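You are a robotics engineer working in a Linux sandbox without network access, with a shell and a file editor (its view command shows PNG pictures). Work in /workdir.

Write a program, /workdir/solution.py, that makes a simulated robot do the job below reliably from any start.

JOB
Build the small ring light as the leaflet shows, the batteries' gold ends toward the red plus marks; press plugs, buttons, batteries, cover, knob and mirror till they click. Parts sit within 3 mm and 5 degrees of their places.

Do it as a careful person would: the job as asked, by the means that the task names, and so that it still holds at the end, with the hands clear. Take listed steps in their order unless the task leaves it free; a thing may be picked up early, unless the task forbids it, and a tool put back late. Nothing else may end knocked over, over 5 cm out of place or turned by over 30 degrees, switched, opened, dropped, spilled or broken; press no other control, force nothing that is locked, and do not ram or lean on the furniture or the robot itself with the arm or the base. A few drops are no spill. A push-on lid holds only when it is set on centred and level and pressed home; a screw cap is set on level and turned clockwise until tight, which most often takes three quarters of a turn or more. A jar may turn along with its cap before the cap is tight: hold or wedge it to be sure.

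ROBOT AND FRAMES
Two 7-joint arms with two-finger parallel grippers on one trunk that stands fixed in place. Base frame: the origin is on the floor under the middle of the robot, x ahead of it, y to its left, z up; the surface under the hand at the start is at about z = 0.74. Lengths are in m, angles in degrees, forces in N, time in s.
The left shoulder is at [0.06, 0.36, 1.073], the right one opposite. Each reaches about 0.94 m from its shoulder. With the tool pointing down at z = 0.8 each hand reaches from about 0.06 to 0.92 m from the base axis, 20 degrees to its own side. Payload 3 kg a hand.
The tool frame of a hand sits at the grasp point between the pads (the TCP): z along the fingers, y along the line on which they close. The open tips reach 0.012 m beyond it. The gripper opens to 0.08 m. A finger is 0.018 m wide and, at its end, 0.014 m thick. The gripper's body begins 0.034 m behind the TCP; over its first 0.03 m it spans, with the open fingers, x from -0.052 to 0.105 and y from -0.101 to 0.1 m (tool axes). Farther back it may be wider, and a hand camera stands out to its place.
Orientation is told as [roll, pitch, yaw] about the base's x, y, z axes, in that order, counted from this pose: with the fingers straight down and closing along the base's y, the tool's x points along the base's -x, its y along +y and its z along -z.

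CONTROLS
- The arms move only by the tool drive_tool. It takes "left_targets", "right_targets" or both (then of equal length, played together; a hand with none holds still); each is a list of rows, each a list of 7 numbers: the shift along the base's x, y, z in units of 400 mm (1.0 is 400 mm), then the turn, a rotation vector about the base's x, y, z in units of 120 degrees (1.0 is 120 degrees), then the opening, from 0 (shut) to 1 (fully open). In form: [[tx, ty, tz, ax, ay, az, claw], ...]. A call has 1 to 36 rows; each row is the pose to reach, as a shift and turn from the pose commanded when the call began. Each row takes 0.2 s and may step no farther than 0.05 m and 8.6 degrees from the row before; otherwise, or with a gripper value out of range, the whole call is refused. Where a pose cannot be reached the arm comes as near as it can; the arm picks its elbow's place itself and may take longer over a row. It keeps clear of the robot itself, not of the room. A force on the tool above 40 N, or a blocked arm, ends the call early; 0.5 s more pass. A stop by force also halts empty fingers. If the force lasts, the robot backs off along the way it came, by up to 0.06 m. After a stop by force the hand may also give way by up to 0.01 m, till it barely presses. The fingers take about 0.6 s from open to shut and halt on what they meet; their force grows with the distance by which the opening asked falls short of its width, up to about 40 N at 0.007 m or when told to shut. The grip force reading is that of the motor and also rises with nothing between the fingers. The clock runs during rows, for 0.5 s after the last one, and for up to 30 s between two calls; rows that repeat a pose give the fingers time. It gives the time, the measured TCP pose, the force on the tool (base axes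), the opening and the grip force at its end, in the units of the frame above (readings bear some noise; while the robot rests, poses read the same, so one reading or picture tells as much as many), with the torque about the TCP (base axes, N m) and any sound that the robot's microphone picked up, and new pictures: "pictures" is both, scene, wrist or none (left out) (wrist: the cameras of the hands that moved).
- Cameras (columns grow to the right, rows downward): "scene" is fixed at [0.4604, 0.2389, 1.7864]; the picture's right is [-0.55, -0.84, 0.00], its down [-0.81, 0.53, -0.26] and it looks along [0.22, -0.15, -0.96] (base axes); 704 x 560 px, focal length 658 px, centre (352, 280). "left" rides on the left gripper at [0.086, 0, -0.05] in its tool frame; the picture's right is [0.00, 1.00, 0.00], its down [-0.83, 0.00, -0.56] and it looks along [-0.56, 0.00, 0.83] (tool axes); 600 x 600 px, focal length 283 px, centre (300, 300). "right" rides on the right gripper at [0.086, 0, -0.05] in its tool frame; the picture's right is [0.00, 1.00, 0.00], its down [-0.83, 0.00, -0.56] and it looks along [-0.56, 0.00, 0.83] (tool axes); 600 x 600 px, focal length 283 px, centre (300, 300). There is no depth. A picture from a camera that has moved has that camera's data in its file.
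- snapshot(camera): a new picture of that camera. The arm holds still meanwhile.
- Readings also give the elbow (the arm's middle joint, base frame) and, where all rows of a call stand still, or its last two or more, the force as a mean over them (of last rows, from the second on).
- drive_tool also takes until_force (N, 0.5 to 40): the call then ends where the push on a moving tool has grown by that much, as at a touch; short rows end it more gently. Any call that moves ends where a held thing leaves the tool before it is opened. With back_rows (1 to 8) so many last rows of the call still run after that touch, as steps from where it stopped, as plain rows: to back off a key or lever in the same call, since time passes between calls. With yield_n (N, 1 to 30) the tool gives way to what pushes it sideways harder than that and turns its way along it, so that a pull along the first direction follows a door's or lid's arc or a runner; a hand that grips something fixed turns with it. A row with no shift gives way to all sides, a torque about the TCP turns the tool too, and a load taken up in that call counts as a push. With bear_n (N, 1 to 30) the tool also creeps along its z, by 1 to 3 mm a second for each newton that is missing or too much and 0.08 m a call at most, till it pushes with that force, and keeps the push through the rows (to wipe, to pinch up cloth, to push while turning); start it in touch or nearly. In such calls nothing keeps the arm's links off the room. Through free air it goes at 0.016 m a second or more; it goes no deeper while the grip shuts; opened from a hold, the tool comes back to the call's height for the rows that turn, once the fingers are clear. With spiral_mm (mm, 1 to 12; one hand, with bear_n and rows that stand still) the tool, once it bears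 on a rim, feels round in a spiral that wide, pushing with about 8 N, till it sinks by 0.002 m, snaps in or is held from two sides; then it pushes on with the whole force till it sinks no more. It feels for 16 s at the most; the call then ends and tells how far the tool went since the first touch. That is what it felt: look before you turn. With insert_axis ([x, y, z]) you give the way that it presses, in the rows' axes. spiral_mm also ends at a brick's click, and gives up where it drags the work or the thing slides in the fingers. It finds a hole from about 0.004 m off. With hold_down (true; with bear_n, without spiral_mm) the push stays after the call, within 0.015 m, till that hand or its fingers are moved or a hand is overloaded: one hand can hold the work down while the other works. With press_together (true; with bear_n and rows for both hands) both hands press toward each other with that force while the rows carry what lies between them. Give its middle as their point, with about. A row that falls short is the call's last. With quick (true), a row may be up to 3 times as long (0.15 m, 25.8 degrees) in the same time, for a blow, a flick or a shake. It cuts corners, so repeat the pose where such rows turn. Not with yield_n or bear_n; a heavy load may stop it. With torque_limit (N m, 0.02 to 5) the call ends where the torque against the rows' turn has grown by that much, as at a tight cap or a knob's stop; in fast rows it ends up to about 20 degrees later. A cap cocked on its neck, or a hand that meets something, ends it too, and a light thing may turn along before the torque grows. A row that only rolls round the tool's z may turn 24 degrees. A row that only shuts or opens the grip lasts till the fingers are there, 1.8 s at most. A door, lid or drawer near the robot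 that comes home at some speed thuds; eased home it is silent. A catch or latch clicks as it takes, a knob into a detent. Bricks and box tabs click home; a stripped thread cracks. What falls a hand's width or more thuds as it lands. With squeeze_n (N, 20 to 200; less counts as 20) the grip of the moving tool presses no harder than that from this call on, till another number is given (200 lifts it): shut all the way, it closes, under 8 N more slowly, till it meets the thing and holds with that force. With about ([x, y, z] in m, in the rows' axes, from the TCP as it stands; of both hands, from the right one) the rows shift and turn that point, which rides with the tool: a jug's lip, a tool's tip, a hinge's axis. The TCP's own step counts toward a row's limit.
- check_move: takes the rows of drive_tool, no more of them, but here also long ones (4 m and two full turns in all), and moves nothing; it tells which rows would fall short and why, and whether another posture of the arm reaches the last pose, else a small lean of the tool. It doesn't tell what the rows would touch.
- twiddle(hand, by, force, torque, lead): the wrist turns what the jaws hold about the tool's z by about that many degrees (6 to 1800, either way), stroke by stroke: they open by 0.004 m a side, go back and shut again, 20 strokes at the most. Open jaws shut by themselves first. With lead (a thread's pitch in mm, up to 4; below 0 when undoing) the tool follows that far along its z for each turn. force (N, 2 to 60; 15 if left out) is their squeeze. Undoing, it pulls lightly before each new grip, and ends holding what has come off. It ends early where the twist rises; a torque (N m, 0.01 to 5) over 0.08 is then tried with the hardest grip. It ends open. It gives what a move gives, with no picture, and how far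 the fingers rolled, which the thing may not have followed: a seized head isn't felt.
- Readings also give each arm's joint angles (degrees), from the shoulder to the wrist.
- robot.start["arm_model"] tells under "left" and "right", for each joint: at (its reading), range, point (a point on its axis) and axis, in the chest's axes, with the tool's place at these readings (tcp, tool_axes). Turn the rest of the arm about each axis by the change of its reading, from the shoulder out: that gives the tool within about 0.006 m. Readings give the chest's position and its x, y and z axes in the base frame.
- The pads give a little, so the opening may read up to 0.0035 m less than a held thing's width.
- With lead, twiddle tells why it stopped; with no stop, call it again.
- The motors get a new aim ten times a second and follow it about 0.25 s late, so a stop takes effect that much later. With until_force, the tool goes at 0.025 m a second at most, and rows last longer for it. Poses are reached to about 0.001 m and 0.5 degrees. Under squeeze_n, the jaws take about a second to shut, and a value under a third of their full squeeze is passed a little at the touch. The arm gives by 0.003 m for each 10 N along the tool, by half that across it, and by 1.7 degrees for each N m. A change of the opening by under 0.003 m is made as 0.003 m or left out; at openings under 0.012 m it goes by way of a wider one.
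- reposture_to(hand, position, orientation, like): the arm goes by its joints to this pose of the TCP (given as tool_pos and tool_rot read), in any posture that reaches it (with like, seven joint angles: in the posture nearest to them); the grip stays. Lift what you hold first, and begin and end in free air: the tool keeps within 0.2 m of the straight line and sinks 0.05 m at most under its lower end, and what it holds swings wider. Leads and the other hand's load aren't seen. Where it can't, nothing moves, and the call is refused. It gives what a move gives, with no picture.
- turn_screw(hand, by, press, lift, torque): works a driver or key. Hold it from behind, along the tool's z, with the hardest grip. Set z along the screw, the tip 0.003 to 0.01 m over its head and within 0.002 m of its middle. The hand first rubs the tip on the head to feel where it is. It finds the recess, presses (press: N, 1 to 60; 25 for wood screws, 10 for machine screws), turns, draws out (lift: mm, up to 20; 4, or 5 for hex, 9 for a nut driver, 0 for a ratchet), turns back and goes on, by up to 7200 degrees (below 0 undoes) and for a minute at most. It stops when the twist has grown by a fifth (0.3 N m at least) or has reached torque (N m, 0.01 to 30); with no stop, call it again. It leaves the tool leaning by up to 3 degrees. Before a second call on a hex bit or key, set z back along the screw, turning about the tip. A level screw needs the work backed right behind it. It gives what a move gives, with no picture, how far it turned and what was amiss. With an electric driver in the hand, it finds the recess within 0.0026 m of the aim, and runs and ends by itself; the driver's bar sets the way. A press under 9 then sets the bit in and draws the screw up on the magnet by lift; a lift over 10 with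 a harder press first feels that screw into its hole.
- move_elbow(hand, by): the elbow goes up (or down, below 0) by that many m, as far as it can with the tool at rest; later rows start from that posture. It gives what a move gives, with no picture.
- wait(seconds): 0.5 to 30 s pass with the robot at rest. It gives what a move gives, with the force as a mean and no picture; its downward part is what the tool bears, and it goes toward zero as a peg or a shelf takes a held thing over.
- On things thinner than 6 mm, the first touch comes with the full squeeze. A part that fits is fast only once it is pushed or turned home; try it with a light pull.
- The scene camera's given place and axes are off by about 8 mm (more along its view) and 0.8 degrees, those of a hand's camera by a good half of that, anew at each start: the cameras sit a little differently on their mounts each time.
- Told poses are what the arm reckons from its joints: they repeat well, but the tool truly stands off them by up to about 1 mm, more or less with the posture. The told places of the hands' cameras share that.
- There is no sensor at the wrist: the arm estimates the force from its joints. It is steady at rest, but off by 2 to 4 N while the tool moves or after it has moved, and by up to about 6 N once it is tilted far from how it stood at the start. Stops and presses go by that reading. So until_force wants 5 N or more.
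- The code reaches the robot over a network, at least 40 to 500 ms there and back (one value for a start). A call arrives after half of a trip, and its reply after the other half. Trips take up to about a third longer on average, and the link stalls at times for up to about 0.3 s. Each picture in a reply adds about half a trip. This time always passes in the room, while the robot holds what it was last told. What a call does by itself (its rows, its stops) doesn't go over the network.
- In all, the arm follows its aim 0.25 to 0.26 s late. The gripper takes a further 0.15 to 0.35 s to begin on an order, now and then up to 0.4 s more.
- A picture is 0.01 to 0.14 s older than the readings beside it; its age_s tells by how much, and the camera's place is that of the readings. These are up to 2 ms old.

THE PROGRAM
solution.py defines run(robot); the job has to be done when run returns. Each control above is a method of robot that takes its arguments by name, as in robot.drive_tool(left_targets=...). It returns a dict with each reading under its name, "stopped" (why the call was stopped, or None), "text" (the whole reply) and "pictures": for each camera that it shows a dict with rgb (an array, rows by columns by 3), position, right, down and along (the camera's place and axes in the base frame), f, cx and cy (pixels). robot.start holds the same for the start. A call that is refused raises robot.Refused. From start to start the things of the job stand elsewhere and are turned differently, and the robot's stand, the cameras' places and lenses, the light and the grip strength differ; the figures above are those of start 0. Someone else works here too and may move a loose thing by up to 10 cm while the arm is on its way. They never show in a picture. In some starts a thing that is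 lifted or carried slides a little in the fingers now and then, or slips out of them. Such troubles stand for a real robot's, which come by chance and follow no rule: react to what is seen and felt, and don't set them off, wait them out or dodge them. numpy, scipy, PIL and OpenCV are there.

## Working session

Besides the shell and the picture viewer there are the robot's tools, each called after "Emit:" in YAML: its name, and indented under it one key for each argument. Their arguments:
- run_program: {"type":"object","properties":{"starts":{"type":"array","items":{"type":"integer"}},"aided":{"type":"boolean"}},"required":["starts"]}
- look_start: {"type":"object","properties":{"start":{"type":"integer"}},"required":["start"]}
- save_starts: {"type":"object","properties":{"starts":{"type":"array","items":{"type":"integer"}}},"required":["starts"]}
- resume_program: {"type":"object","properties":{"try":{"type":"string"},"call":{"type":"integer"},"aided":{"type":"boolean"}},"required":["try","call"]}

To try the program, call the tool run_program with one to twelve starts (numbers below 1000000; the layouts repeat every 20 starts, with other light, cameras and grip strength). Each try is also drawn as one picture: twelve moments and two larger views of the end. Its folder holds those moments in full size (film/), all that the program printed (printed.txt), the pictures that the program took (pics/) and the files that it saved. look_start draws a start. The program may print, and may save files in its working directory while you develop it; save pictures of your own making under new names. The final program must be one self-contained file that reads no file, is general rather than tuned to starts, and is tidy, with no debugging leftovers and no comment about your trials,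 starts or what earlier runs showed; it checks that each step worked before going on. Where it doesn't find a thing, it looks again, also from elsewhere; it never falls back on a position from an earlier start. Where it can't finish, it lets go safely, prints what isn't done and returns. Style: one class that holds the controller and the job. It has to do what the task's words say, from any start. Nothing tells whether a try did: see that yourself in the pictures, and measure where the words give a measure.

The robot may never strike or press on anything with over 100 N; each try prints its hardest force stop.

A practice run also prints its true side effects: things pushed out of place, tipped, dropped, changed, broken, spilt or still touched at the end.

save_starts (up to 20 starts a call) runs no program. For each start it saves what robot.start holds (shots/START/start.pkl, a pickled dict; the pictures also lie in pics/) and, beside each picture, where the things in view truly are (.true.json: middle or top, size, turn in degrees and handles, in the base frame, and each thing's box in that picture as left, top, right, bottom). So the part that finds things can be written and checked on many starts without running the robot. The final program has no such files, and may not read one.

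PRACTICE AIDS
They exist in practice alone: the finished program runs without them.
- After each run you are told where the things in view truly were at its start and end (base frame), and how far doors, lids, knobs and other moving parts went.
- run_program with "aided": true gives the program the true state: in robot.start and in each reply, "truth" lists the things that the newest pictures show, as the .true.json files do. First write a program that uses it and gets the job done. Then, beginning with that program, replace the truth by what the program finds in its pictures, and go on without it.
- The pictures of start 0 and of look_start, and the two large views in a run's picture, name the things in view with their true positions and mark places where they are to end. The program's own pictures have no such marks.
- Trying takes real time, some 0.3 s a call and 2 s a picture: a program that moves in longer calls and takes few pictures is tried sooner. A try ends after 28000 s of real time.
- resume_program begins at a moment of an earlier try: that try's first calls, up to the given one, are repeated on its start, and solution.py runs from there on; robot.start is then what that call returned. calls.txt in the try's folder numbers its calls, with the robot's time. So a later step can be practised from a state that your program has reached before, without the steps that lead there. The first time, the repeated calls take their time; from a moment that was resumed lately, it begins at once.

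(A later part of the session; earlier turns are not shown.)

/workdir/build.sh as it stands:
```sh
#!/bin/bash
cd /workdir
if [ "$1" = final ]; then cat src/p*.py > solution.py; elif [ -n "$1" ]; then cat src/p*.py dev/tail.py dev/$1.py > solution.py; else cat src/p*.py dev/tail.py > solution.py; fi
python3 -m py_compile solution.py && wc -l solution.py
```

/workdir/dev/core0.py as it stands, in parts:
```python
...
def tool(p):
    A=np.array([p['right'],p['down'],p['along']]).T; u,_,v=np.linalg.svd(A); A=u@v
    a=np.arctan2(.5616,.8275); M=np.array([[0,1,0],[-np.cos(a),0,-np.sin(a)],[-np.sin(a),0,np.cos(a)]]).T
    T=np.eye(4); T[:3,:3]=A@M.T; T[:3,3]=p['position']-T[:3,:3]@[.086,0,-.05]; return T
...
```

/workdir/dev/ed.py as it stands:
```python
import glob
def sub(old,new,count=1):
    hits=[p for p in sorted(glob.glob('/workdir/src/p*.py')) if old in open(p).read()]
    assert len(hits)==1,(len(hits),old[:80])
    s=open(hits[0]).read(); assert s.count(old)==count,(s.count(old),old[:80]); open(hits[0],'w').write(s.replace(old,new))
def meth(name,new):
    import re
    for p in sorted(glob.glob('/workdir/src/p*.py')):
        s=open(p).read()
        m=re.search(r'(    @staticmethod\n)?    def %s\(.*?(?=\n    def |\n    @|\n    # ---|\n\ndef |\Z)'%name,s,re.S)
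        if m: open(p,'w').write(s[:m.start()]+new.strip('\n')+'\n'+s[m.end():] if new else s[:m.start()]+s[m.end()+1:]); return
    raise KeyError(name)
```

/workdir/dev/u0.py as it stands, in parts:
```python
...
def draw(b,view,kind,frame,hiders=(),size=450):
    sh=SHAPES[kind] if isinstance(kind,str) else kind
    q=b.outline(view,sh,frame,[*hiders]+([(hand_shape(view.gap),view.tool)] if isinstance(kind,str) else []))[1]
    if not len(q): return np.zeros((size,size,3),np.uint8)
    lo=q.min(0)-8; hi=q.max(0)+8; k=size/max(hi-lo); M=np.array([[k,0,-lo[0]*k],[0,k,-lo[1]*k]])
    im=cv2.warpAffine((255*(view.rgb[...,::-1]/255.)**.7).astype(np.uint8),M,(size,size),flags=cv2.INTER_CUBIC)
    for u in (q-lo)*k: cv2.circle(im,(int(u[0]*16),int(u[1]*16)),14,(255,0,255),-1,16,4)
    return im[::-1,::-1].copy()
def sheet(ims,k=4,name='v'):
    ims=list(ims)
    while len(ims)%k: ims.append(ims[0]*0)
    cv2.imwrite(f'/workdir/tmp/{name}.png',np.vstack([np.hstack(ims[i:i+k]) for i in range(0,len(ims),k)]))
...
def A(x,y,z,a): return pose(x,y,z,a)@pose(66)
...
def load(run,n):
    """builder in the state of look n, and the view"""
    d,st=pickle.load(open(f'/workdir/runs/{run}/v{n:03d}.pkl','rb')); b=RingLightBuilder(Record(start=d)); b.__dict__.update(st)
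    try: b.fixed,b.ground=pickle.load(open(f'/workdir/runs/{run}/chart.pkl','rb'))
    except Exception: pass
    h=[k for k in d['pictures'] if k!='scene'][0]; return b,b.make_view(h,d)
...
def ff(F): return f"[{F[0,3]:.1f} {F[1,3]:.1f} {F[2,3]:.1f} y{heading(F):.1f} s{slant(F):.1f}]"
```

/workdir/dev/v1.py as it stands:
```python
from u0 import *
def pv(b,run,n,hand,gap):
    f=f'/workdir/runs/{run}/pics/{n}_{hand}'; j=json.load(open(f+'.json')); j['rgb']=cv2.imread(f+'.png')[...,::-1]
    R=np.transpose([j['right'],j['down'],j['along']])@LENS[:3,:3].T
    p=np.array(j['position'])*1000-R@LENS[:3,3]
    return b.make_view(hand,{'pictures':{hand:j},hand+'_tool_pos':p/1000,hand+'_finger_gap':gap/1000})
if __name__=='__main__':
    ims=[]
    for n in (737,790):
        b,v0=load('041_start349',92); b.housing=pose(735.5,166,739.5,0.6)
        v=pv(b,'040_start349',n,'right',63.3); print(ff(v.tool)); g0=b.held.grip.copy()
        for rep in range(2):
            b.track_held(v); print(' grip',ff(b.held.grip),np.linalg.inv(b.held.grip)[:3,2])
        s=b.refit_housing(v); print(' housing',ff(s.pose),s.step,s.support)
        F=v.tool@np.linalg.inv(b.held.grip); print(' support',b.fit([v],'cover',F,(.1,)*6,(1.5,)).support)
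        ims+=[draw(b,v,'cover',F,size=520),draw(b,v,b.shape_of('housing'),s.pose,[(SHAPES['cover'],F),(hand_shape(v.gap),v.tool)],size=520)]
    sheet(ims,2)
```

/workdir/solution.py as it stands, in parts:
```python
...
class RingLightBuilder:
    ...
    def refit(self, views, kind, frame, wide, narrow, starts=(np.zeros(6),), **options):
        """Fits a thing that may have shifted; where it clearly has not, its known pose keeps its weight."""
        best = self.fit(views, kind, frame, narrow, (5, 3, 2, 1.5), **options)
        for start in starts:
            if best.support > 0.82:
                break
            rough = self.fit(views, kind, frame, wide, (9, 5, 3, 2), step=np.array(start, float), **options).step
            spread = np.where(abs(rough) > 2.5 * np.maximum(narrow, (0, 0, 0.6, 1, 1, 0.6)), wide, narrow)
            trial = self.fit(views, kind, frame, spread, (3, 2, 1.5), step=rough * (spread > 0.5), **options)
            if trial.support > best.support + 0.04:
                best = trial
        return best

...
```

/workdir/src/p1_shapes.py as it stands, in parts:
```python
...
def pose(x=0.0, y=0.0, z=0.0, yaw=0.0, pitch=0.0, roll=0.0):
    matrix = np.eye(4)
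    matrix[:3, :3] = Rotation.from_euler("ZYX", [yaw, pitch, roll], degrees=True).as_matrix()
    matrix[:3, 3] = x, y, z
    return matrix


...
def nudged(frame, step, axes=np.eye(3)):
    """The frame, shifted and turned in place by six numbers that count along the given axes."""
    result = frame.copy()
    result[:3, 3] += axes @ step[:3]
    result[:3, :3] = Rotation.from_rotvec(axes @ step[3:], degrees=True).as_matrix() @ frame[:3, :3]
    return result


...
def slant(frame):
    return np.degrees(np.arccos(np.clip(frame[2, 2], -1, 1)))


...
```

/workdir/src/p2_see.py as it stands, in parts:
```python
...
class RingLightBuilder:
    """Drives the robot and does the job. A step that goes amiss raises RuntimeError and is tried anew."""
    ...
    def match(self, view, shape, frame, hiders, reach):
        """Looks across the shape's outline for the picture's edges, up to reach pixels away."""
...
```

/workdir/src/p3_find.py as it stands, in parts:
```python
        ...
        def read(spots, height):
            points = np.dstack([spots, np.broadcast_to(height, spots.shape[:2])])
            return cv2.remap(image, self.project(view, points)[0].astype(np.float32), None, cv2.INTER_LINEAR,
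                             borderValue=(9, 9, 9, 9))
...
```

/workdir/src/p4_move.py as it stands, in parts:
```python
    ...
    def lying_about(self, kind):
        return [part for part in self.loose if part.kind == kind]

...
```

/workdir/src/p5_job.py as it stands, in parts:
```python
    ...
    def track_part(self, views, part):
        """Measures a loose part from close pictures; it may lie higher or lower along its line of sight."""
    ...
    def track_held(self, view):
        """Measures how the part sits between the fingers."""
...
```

View /workdir/tmp/v.png

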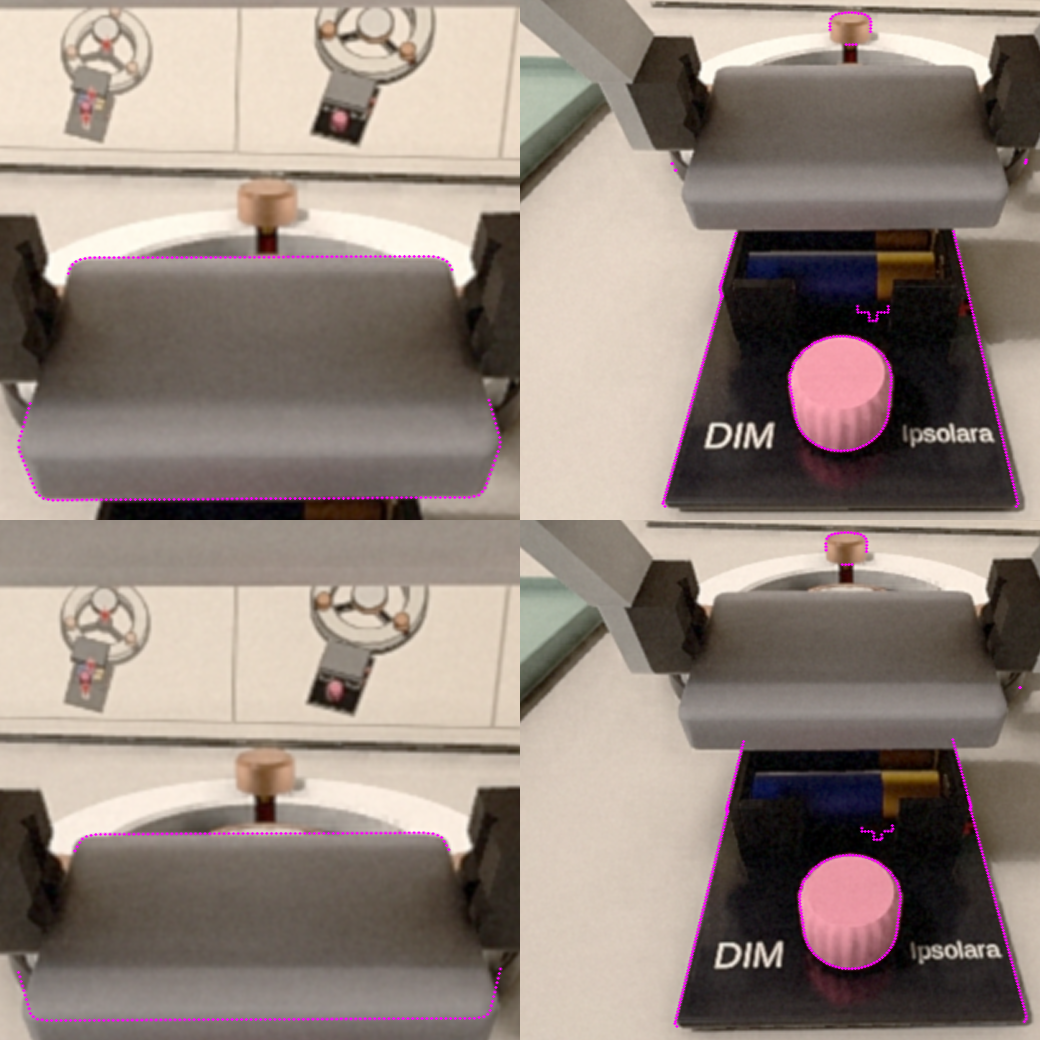

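```bash
cd /workdir/dev && cat > v2.py <<'E'
from v1 import *
b,v0=load('041_start349',91); part=b.loose[0]; print(part.kind,ff(part.pose),b.fallen)
vs=[pv(b,'040_start349',n,'right',72.3) for n in (729,731)]
of=b.fit
def fit(*a,**k):
    r=of(*a,**k); print('   fit',ff(r.pose),r.step,round(r.support,2)); return r
b.fit=fit
P=part.pose.copy(); b.track_part(vs,part); print(ff(part.pose))
lv=of(vs,'cover',pose(622.5,-287,744,15.1),(2,2,.6,0,0,2),(3,2,1.5)); print('level',ff(lv.pose),lv.support)
sheet([draw(b,v,'cover',F,size=420) for F in (part.pose,lv.pose) for v in vs],2)
E
python3 v2.py; cd ..; grep -h "refit cover in track_part" runs/03[3-8]*/log.txt | awk '{print $NF, $9}' | sort | awk '{printf "%s/%s ",$1,$2}'; echo;  grep -h "refit cover in track_held" runs/03[3-8]*/log.txt | awk '{print $NF, $9}' | sort | awk '{printf "%s/%s ",$1,$2}'
```

```text
cover [622.8 -287.5 743.0 y15.8 s0.0] {'mirror'}
   fit [622.0 -287.6 743.9 y15.2 s0.0] [-0.78  0.06  0.95  0.   -0.   -0.54] 0.79
   fit [621.9 -287.6 744.0 y15.3 s0.6] [-0.9   0.07  0.99  0.   -0.57 -0.44] 0.76
   fit [622.0 -287.6 743.9 y15.2 s0.0] [-0.78  0.06  0.95  0.   -0.   -0.54] 0.79
   fit [626.8 -289.9 735.6 y10.9 s6.6] [ 3.15 -3.46 -7.34 -5.67 -3.32 -4.73] 0.41
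   fit [625.4 -289.5 736.5 y10.7 s5.7] [ 1.91 -2.69 -6.47 -5.48 -1.47 -4.94] 0.45
   fit [621.0 -286.0 747.9 y15.4 s11.1] [-1.32  1.85  4.99  0.22 11.05 -0.36] 0.73
   fit [622.1 -286.8 747.0 y15.0 s10.5] [-0.47  0.81  4.03 -0.   10.52 -0.83] 0.78
   fit [615.0 -278.7 757.6 y15.7 s2.7] [-5.16 10.55 14.63  0.11  2.72 -0.06] 0.46
   fit [615.1 -278.7 757.4 y15.6 s3.0] [-5.09 10.49 14.43  0.    2.95 -0.22] 0.5
   fit [610.5 -274.8 765.1 y15.1 s3.0] [-8.44 15.52 22.12 -0.22 -2.98 -0.64] 0.33
   fit [610.5 -274.9 765.0 y15.8 s3.1] [-8.44 15.46 22.03  0.   -3.11  0.06] 0.38
[622.0 -287.6 743.9 y15.2 s0.0]
level [622.0 -287.6 744.0 y15.2 s0.0] 0.7877239625476824
0.42/s0.0] 0.74/s0.0] 0.76/s0.0] 0.78/s0.0] 0.88/s0.0] 0.88/s0.0] 0.89/s0.0] 0.93/s0.0] 0.93/s0.0] 0.93/s0.0] 0.93/s0.0] 0.95/s0.0] 0.95/s0.0] 0.95/s0.0] 0.96/s0.0] 0.96/s0.0] 0.96/s0.0] 0.96/s0.0] 0.96/s0.0] 0.96/s0.0] 0.97/s0.0] 0.97/s0.0] 0.97/s0.0] 0.97/s0.0] 0.97/s0.0] 0.97/s0.0] 0.97/s0.0] 0.97/s0.0] 0.98/s0.0] 0.98/s0.0] 
0.68/s0.2] 0.85/s0.4] 0.86/s0.2] 0.86/s0.3] 0.86/s0.4] 0.87/s0.7] 0.89/s0.2] 0.90/s0.3] 0.90/s0.3] 0.91/s0.3] 0.91/s0.4] 0.91/s0.6] 0.92/s0.3] 0.92/s0.3] 0.94/s0.3] 0.94/s0.3] 0.94/s0.7] 0.95/s0.2] 0.95/s0.3] 0.95/s0.3] 0.95/s0.3] 0.96/s0.3] 0.96/s0.4] 0.96/s0.5] 0.96/s0.5] 0.99/s0.4] 0.99/s0.4] 0.99/s0.7] 1.00/s0.4] 
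```

View /workdir/tmp/v.png

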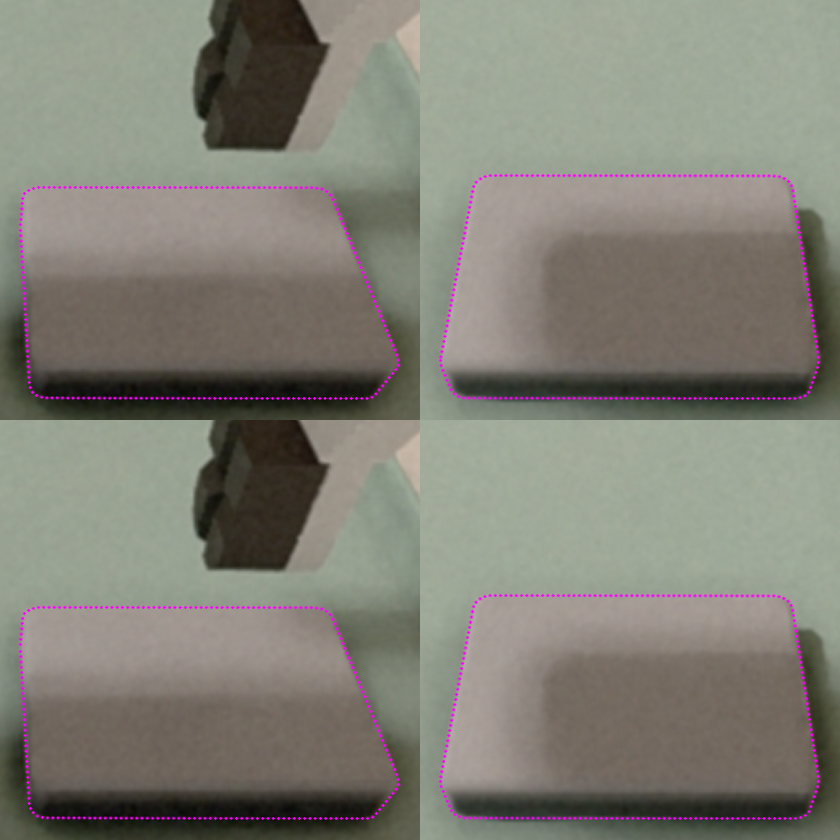

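```bash
cd /workdir/dev && cat > v3.py <<'E'
from v1 import *
import re,copy
from multiprocessing import Pool
OLD=RingLightBuilder.refit
def NEW(self, views, kind, frame, wide, narrow, starts=(np.zeros(6),), **options):
    merit = lambda fit: fit.support - 0.01 * np.linalg.norm(fit.step[3:5])
    best = self.fit(views, kind, frame, narrow, (5, 3, 2, 1.5), **options)
    for start in starts:
        if merit(best) > 0.82:
            break
        rough = self.fit(views, kind, frame, wide, (9, 5, 3, 2), step=np.array(start, float), **options).step
        spread = np.where(abs(rough) > 2.5 * np.maximum(narrow, (0, 0, 0.6, 1, 1, 0.6)), wide, narrow)
        trial = self.fit(views, kind, frame, spread, (3, 2, 1.5), step=rough * (spread > 0.5), **options)
        if merit(trial) > merit(best) + 0.04:
            best = trial
    return best
def job(a):
    run,n,kind,who,xy,nxt=a; out=[]
    for fn in (OLD,NEW):
        b,v=load(run,n); res=[]
        def refit(*x,**k): res.append(fn(b,*x,**k)); return res[-1]
        b.refit=refit; b.fallen=set()
        try:
            if who=='track_held': b.track_held(v)
            else:
                part=min(b.lying_about(kind),key=lambda p:np.linalg.norm(p.pose[:2,3]-xy)); b.track_part([load(run,n-1)[1],v],part)
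        except RuntimeError: pass
        except Exception as e: return f'{run} {n} ERR {e!r}'
        out.append(res[0])
    o,w=out; d=np.linalg.norm(o.step-w.step)
    return f"{'DIFF' if d>0.7 else 'same'} {run} {n} {kind} {who} old {o.step.round(1)} {o.support:.2f}"+(f" new {w.step.round(1)} {w.support:.2f}" if d>0.7 else "")+' | '+nxt
jobs=[];tot=0
for f in sorted(glob.glob('/workdir/runs/03[2-8]*/log.txt')+glob.glob('/workdir/runs/041*/log.txt')):
    L=open(f).readlines()
    for i,l in enumerate(L):
        if l.startswith('  look'): n=int(l.split()[1][1:])
        m=re.match(r'    refit (\w+) in (track_held|track_part) \[(\S+) (\S+) .*step \[(.*)\] sup (\S+)',l)
        if m:
            tot+=1; st=np.array(m[5].split(),float)
            nxt=next((x.strip()[:34] for x in L[i+1:i+8] if x.startswith(('    ->','TROUBLE','    grasp'))),'')
            if np.linalg.norm(st[3:5])>2.5: jobs.append((f.split('/')[3],n,m[1],m[2],np.array([float(m[3]),float(m[4])]),nxt))
print(tot,len(jobs))
with Pool(6) as p:
    for r in p.map(job,jobs): print(re.sub(r' +',' ',r))
E
time python3 v3.py
```

```text
1086 7
same 036_start1000 55 button track_held old [-1.9 0.1 -0.2 -0. -4.8 0. ] 0.76 | -> True 1.4 gap 20.5
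same 036_start1044 25 board track_held old [-2.1 0.2 -0.4 0.5 5.8 -0.1] 0.68 | -> False 7.3 gap 14.7
DIFF 036_start1076 64 battery track_held old [-3.8 0. -2.1 -0. 12.1 -0.2] 0.77 new [-0.5 0. -0.1 -0. -0.1 0. ] 0.66 | -> False 0.8 gap 13.2
same 037_start101 47 diffuser track_held old [-0.5 0.1 0.4 0.2 3.1 -0.9] 0.65 | -> False 10.8 gap 25.2
same 038_start301 21 board track_held old [ 0.7 -0.1 -0.8 -0.2 -2.9 0.3] 0.95 | -> False -0.2 gap 14.7
same 038_start310 21 board track_held old [ 1.2 0. -1.1 0.1 -10.3 0.3] 0.95 | -> False -0.3 gap 14.8
same 041_start349 80 mirror track_held old [ 0.6 -0.1 -4.8 -0. 3.7 0. ] 0.91 | TROUBLE the left hand did not arri
real	0m4.037s
user	0m6.389s
sys	0m0.770s
```

```bash
cd /workdir/dev && sed -n '/^OLD/,/^def job/p' v3.py | head -n -1 > v4h.py && cat > v4.py <<'E'
from v1 import *
exec(open('v4h.py').read())
rng=np.random.default_rng(0)
for name,fn in (('old',OLD),('new',NEW)):
    RingLightBuilder.refit=fn; A=[];B=[];C=[]; rng=np.random.default_rng(0)
    for k in range(16):
        e=rng.normal(size=6)*(.15,.15,.25,.05,.05,.05); st=np.r_[rng.normal(size=2),0,0,0,rng.normal()]
        b,_=load('041_start349',91); part=b.loose[0]; b.mount['right']=nudged(b.mount['right'],e); part.pose=nudged(part.pose,st)
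        b.track_part([pv(b,'040_start349',n,'right',72.3) for n in (729,731)],part); A.append(round(slant(part.pose)))
        for n,L in ((737,B),(790,C)):
            b,_=load('041_start349',92); b.mount['right']=nudged(b.mount['right'],e); b.track_held(pv(b,'040_start349',n,'right',63.3)); L.append(round(slant(b.held.grip)))
    print(name,A,B,C,sep='\n  ')
ims=[]
for fn in (OLD,NEW):
    RingLightBuilder.refit=fn; b,v=load('036_start1076',64); b.track_held(v); ims.append(draw(b,v,'battery',v.tool@np.linalg.inv(b.held.grip),size=420))
sheet(ims,2)
E
python3 v4.py; grep -A9 "look v064" ../runs/036_start1076/log.txt | cut -c1-330
```

```text
old
  [0, 0, 0, 0, 0, 0, 0, 0, 0, 0, 0, 0, 0, 0, 0, 0]
  [0, 0, 0, 0, 0, 0, 0, 0, 0, 0, 0, 0, 0, 0, 0, 0]
  [11, 11, 11, 11, 11, 11, 11, 3, 11, 3, 3, 11, 5, 11, 11, 2]
new
  [0, 0, 0, 0, 0, 0, 0, 0, 0, 0, 0, 0, 0, 0, 0, 0]
  [0, 0, 0, 0, 0, 0, 0, 0, 0, 0, 0, 0, 0, 0, 0, 0]
  [0, 0, 0, 1, 0, 11, 0, 3, 0, 3, 3, 11, 5, 0, 1, 2]
  look v064 left [707.0 31.5 802.6 y-85.1 s0.4] t=579.5 from place q=[2.2, 57.3, 33.1, 79.9, -35.3, 52.9, -40.6]
    refit battery in track_held [706.8 35.2 783.5 y-175.3 s12.0] step [-3.77  0.01 -2.06 -0.   12.13 -0.17] sup 0.77
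    refit housing in track_housing [604.5 22.7 740.2 y-174.9 s0.0] step [-0.05  0.32 -0.06 -0.    0.    0.46] sup 0.94
SPOT [630.0 620.0 740.2 y-60.0 s0.0] hand [629.7 619.8 759.7 y30.2 s12.1] cpu 1.1
  look v065 left [629.6 620.2 807.1 y30.5 s12.3] t=586.4 from set_down q=[-32.6, 33.8, 6.9, 118.1, -15.9, 16.6, 18.0]
    refit battery in track_held [630.0 620.4 787.7 y-59.8 s0.3] step [ 0.06  0.01  0.01  0.   -0.05 -0.04] sup 0.76
    lower [629.7 619.8 759.6 y30.2 s12.1] 7.7(-0.4,0.3)F1 6.8(0.0,0.6)F1 3.7(0.0,0.4)F2 2.2(0.1,0.1)F1 1.8(0.2,0.1)F3 1.7(0.3,0.1)F5 0.8(0.6,0.2)F7/-2,0 1.0(-0.4,-0.4)F2
    -> False 0.8 gap 13.2
PLAN battery left cost 0.7 at [630.0 620.0 757.2 y30.0 s0.0] makeshift False cpu 0.0
  look v066 left [599.5 658.8 803.2 y30.0 s0.2] t=599.4 from pick q=[-39.3, 35.4, 10.3, 111.5, -10.8, 34.0, 8.1]
```

View /workdir/tmp/v.png

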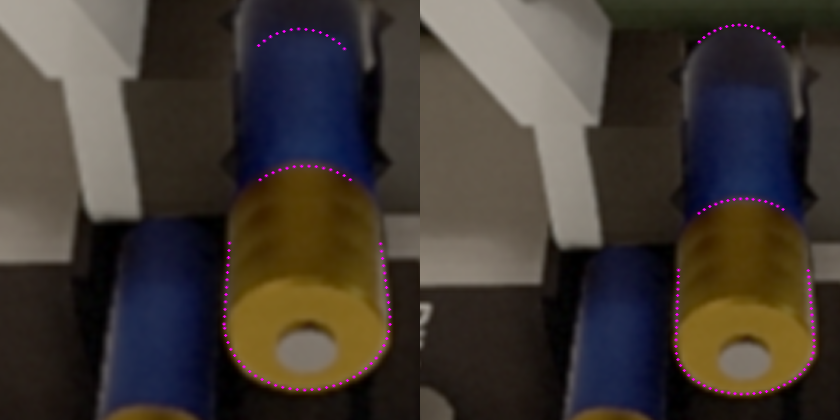

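```bash
cd /workdir/dev && python3 - <<'E'
from ed import *
sub('''        """Fits a thing that may have shifted; where it clearly has not, its known pose keeps its weight."""
        best = self.fit(views, kind, frame, narrow, (5, 3, 2, 1.5), **options)
        for start in starts:
            if best.support > 0.82:''','''        """Fits a thing that may have shifted; where it clearly has not, its known pose keeps its weight.

        A new tilt has to fit much better, since a tilted outline may also settle on a shadow or a bevel.
        """
        merit = lambda fit: fit.support - 0.01 * np.linalg.norm(fit.step[3:5])
        best = self.fit(views, kind, frame, narrow, (5, 3, 2, 1.5), **options)
        for start in starts:
            if merit(best) > 0.82:''')
sub("if trial.support > best.support + 0.04:","if merit(trial) > merit(best) + 0.04:")
E
cd .. && ./build.sh final && diff old/final_a.py solution.py; awk 'length>120' solution.py; cp -r src old/src_e; cp solution.py old/final_b.py
```

```text
1308 solution.py
457c457,461
<         """Fits a thing that may have shifted; where it clearly has not, its known pose keeps its weight."""
---
>         """Fits a thing that may have shifted; where it clearly has not, its known pose keeps its weight.
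> 
>         A new tilt has to fit much better, since a tilted outline may also settle on a shadow or a bevel.
>         """
>         merit = lambda fit: fit.support - 0.01 * np.linalg.norm(fit.step[3:5])
460c464
<             if best.support > 0.82:
---
>             if merit(best) > 0.82:
465c469
<             if trial.support > best.support + 0.04:
---
>             if merit(trial) > merit(best) + 0.04:
```

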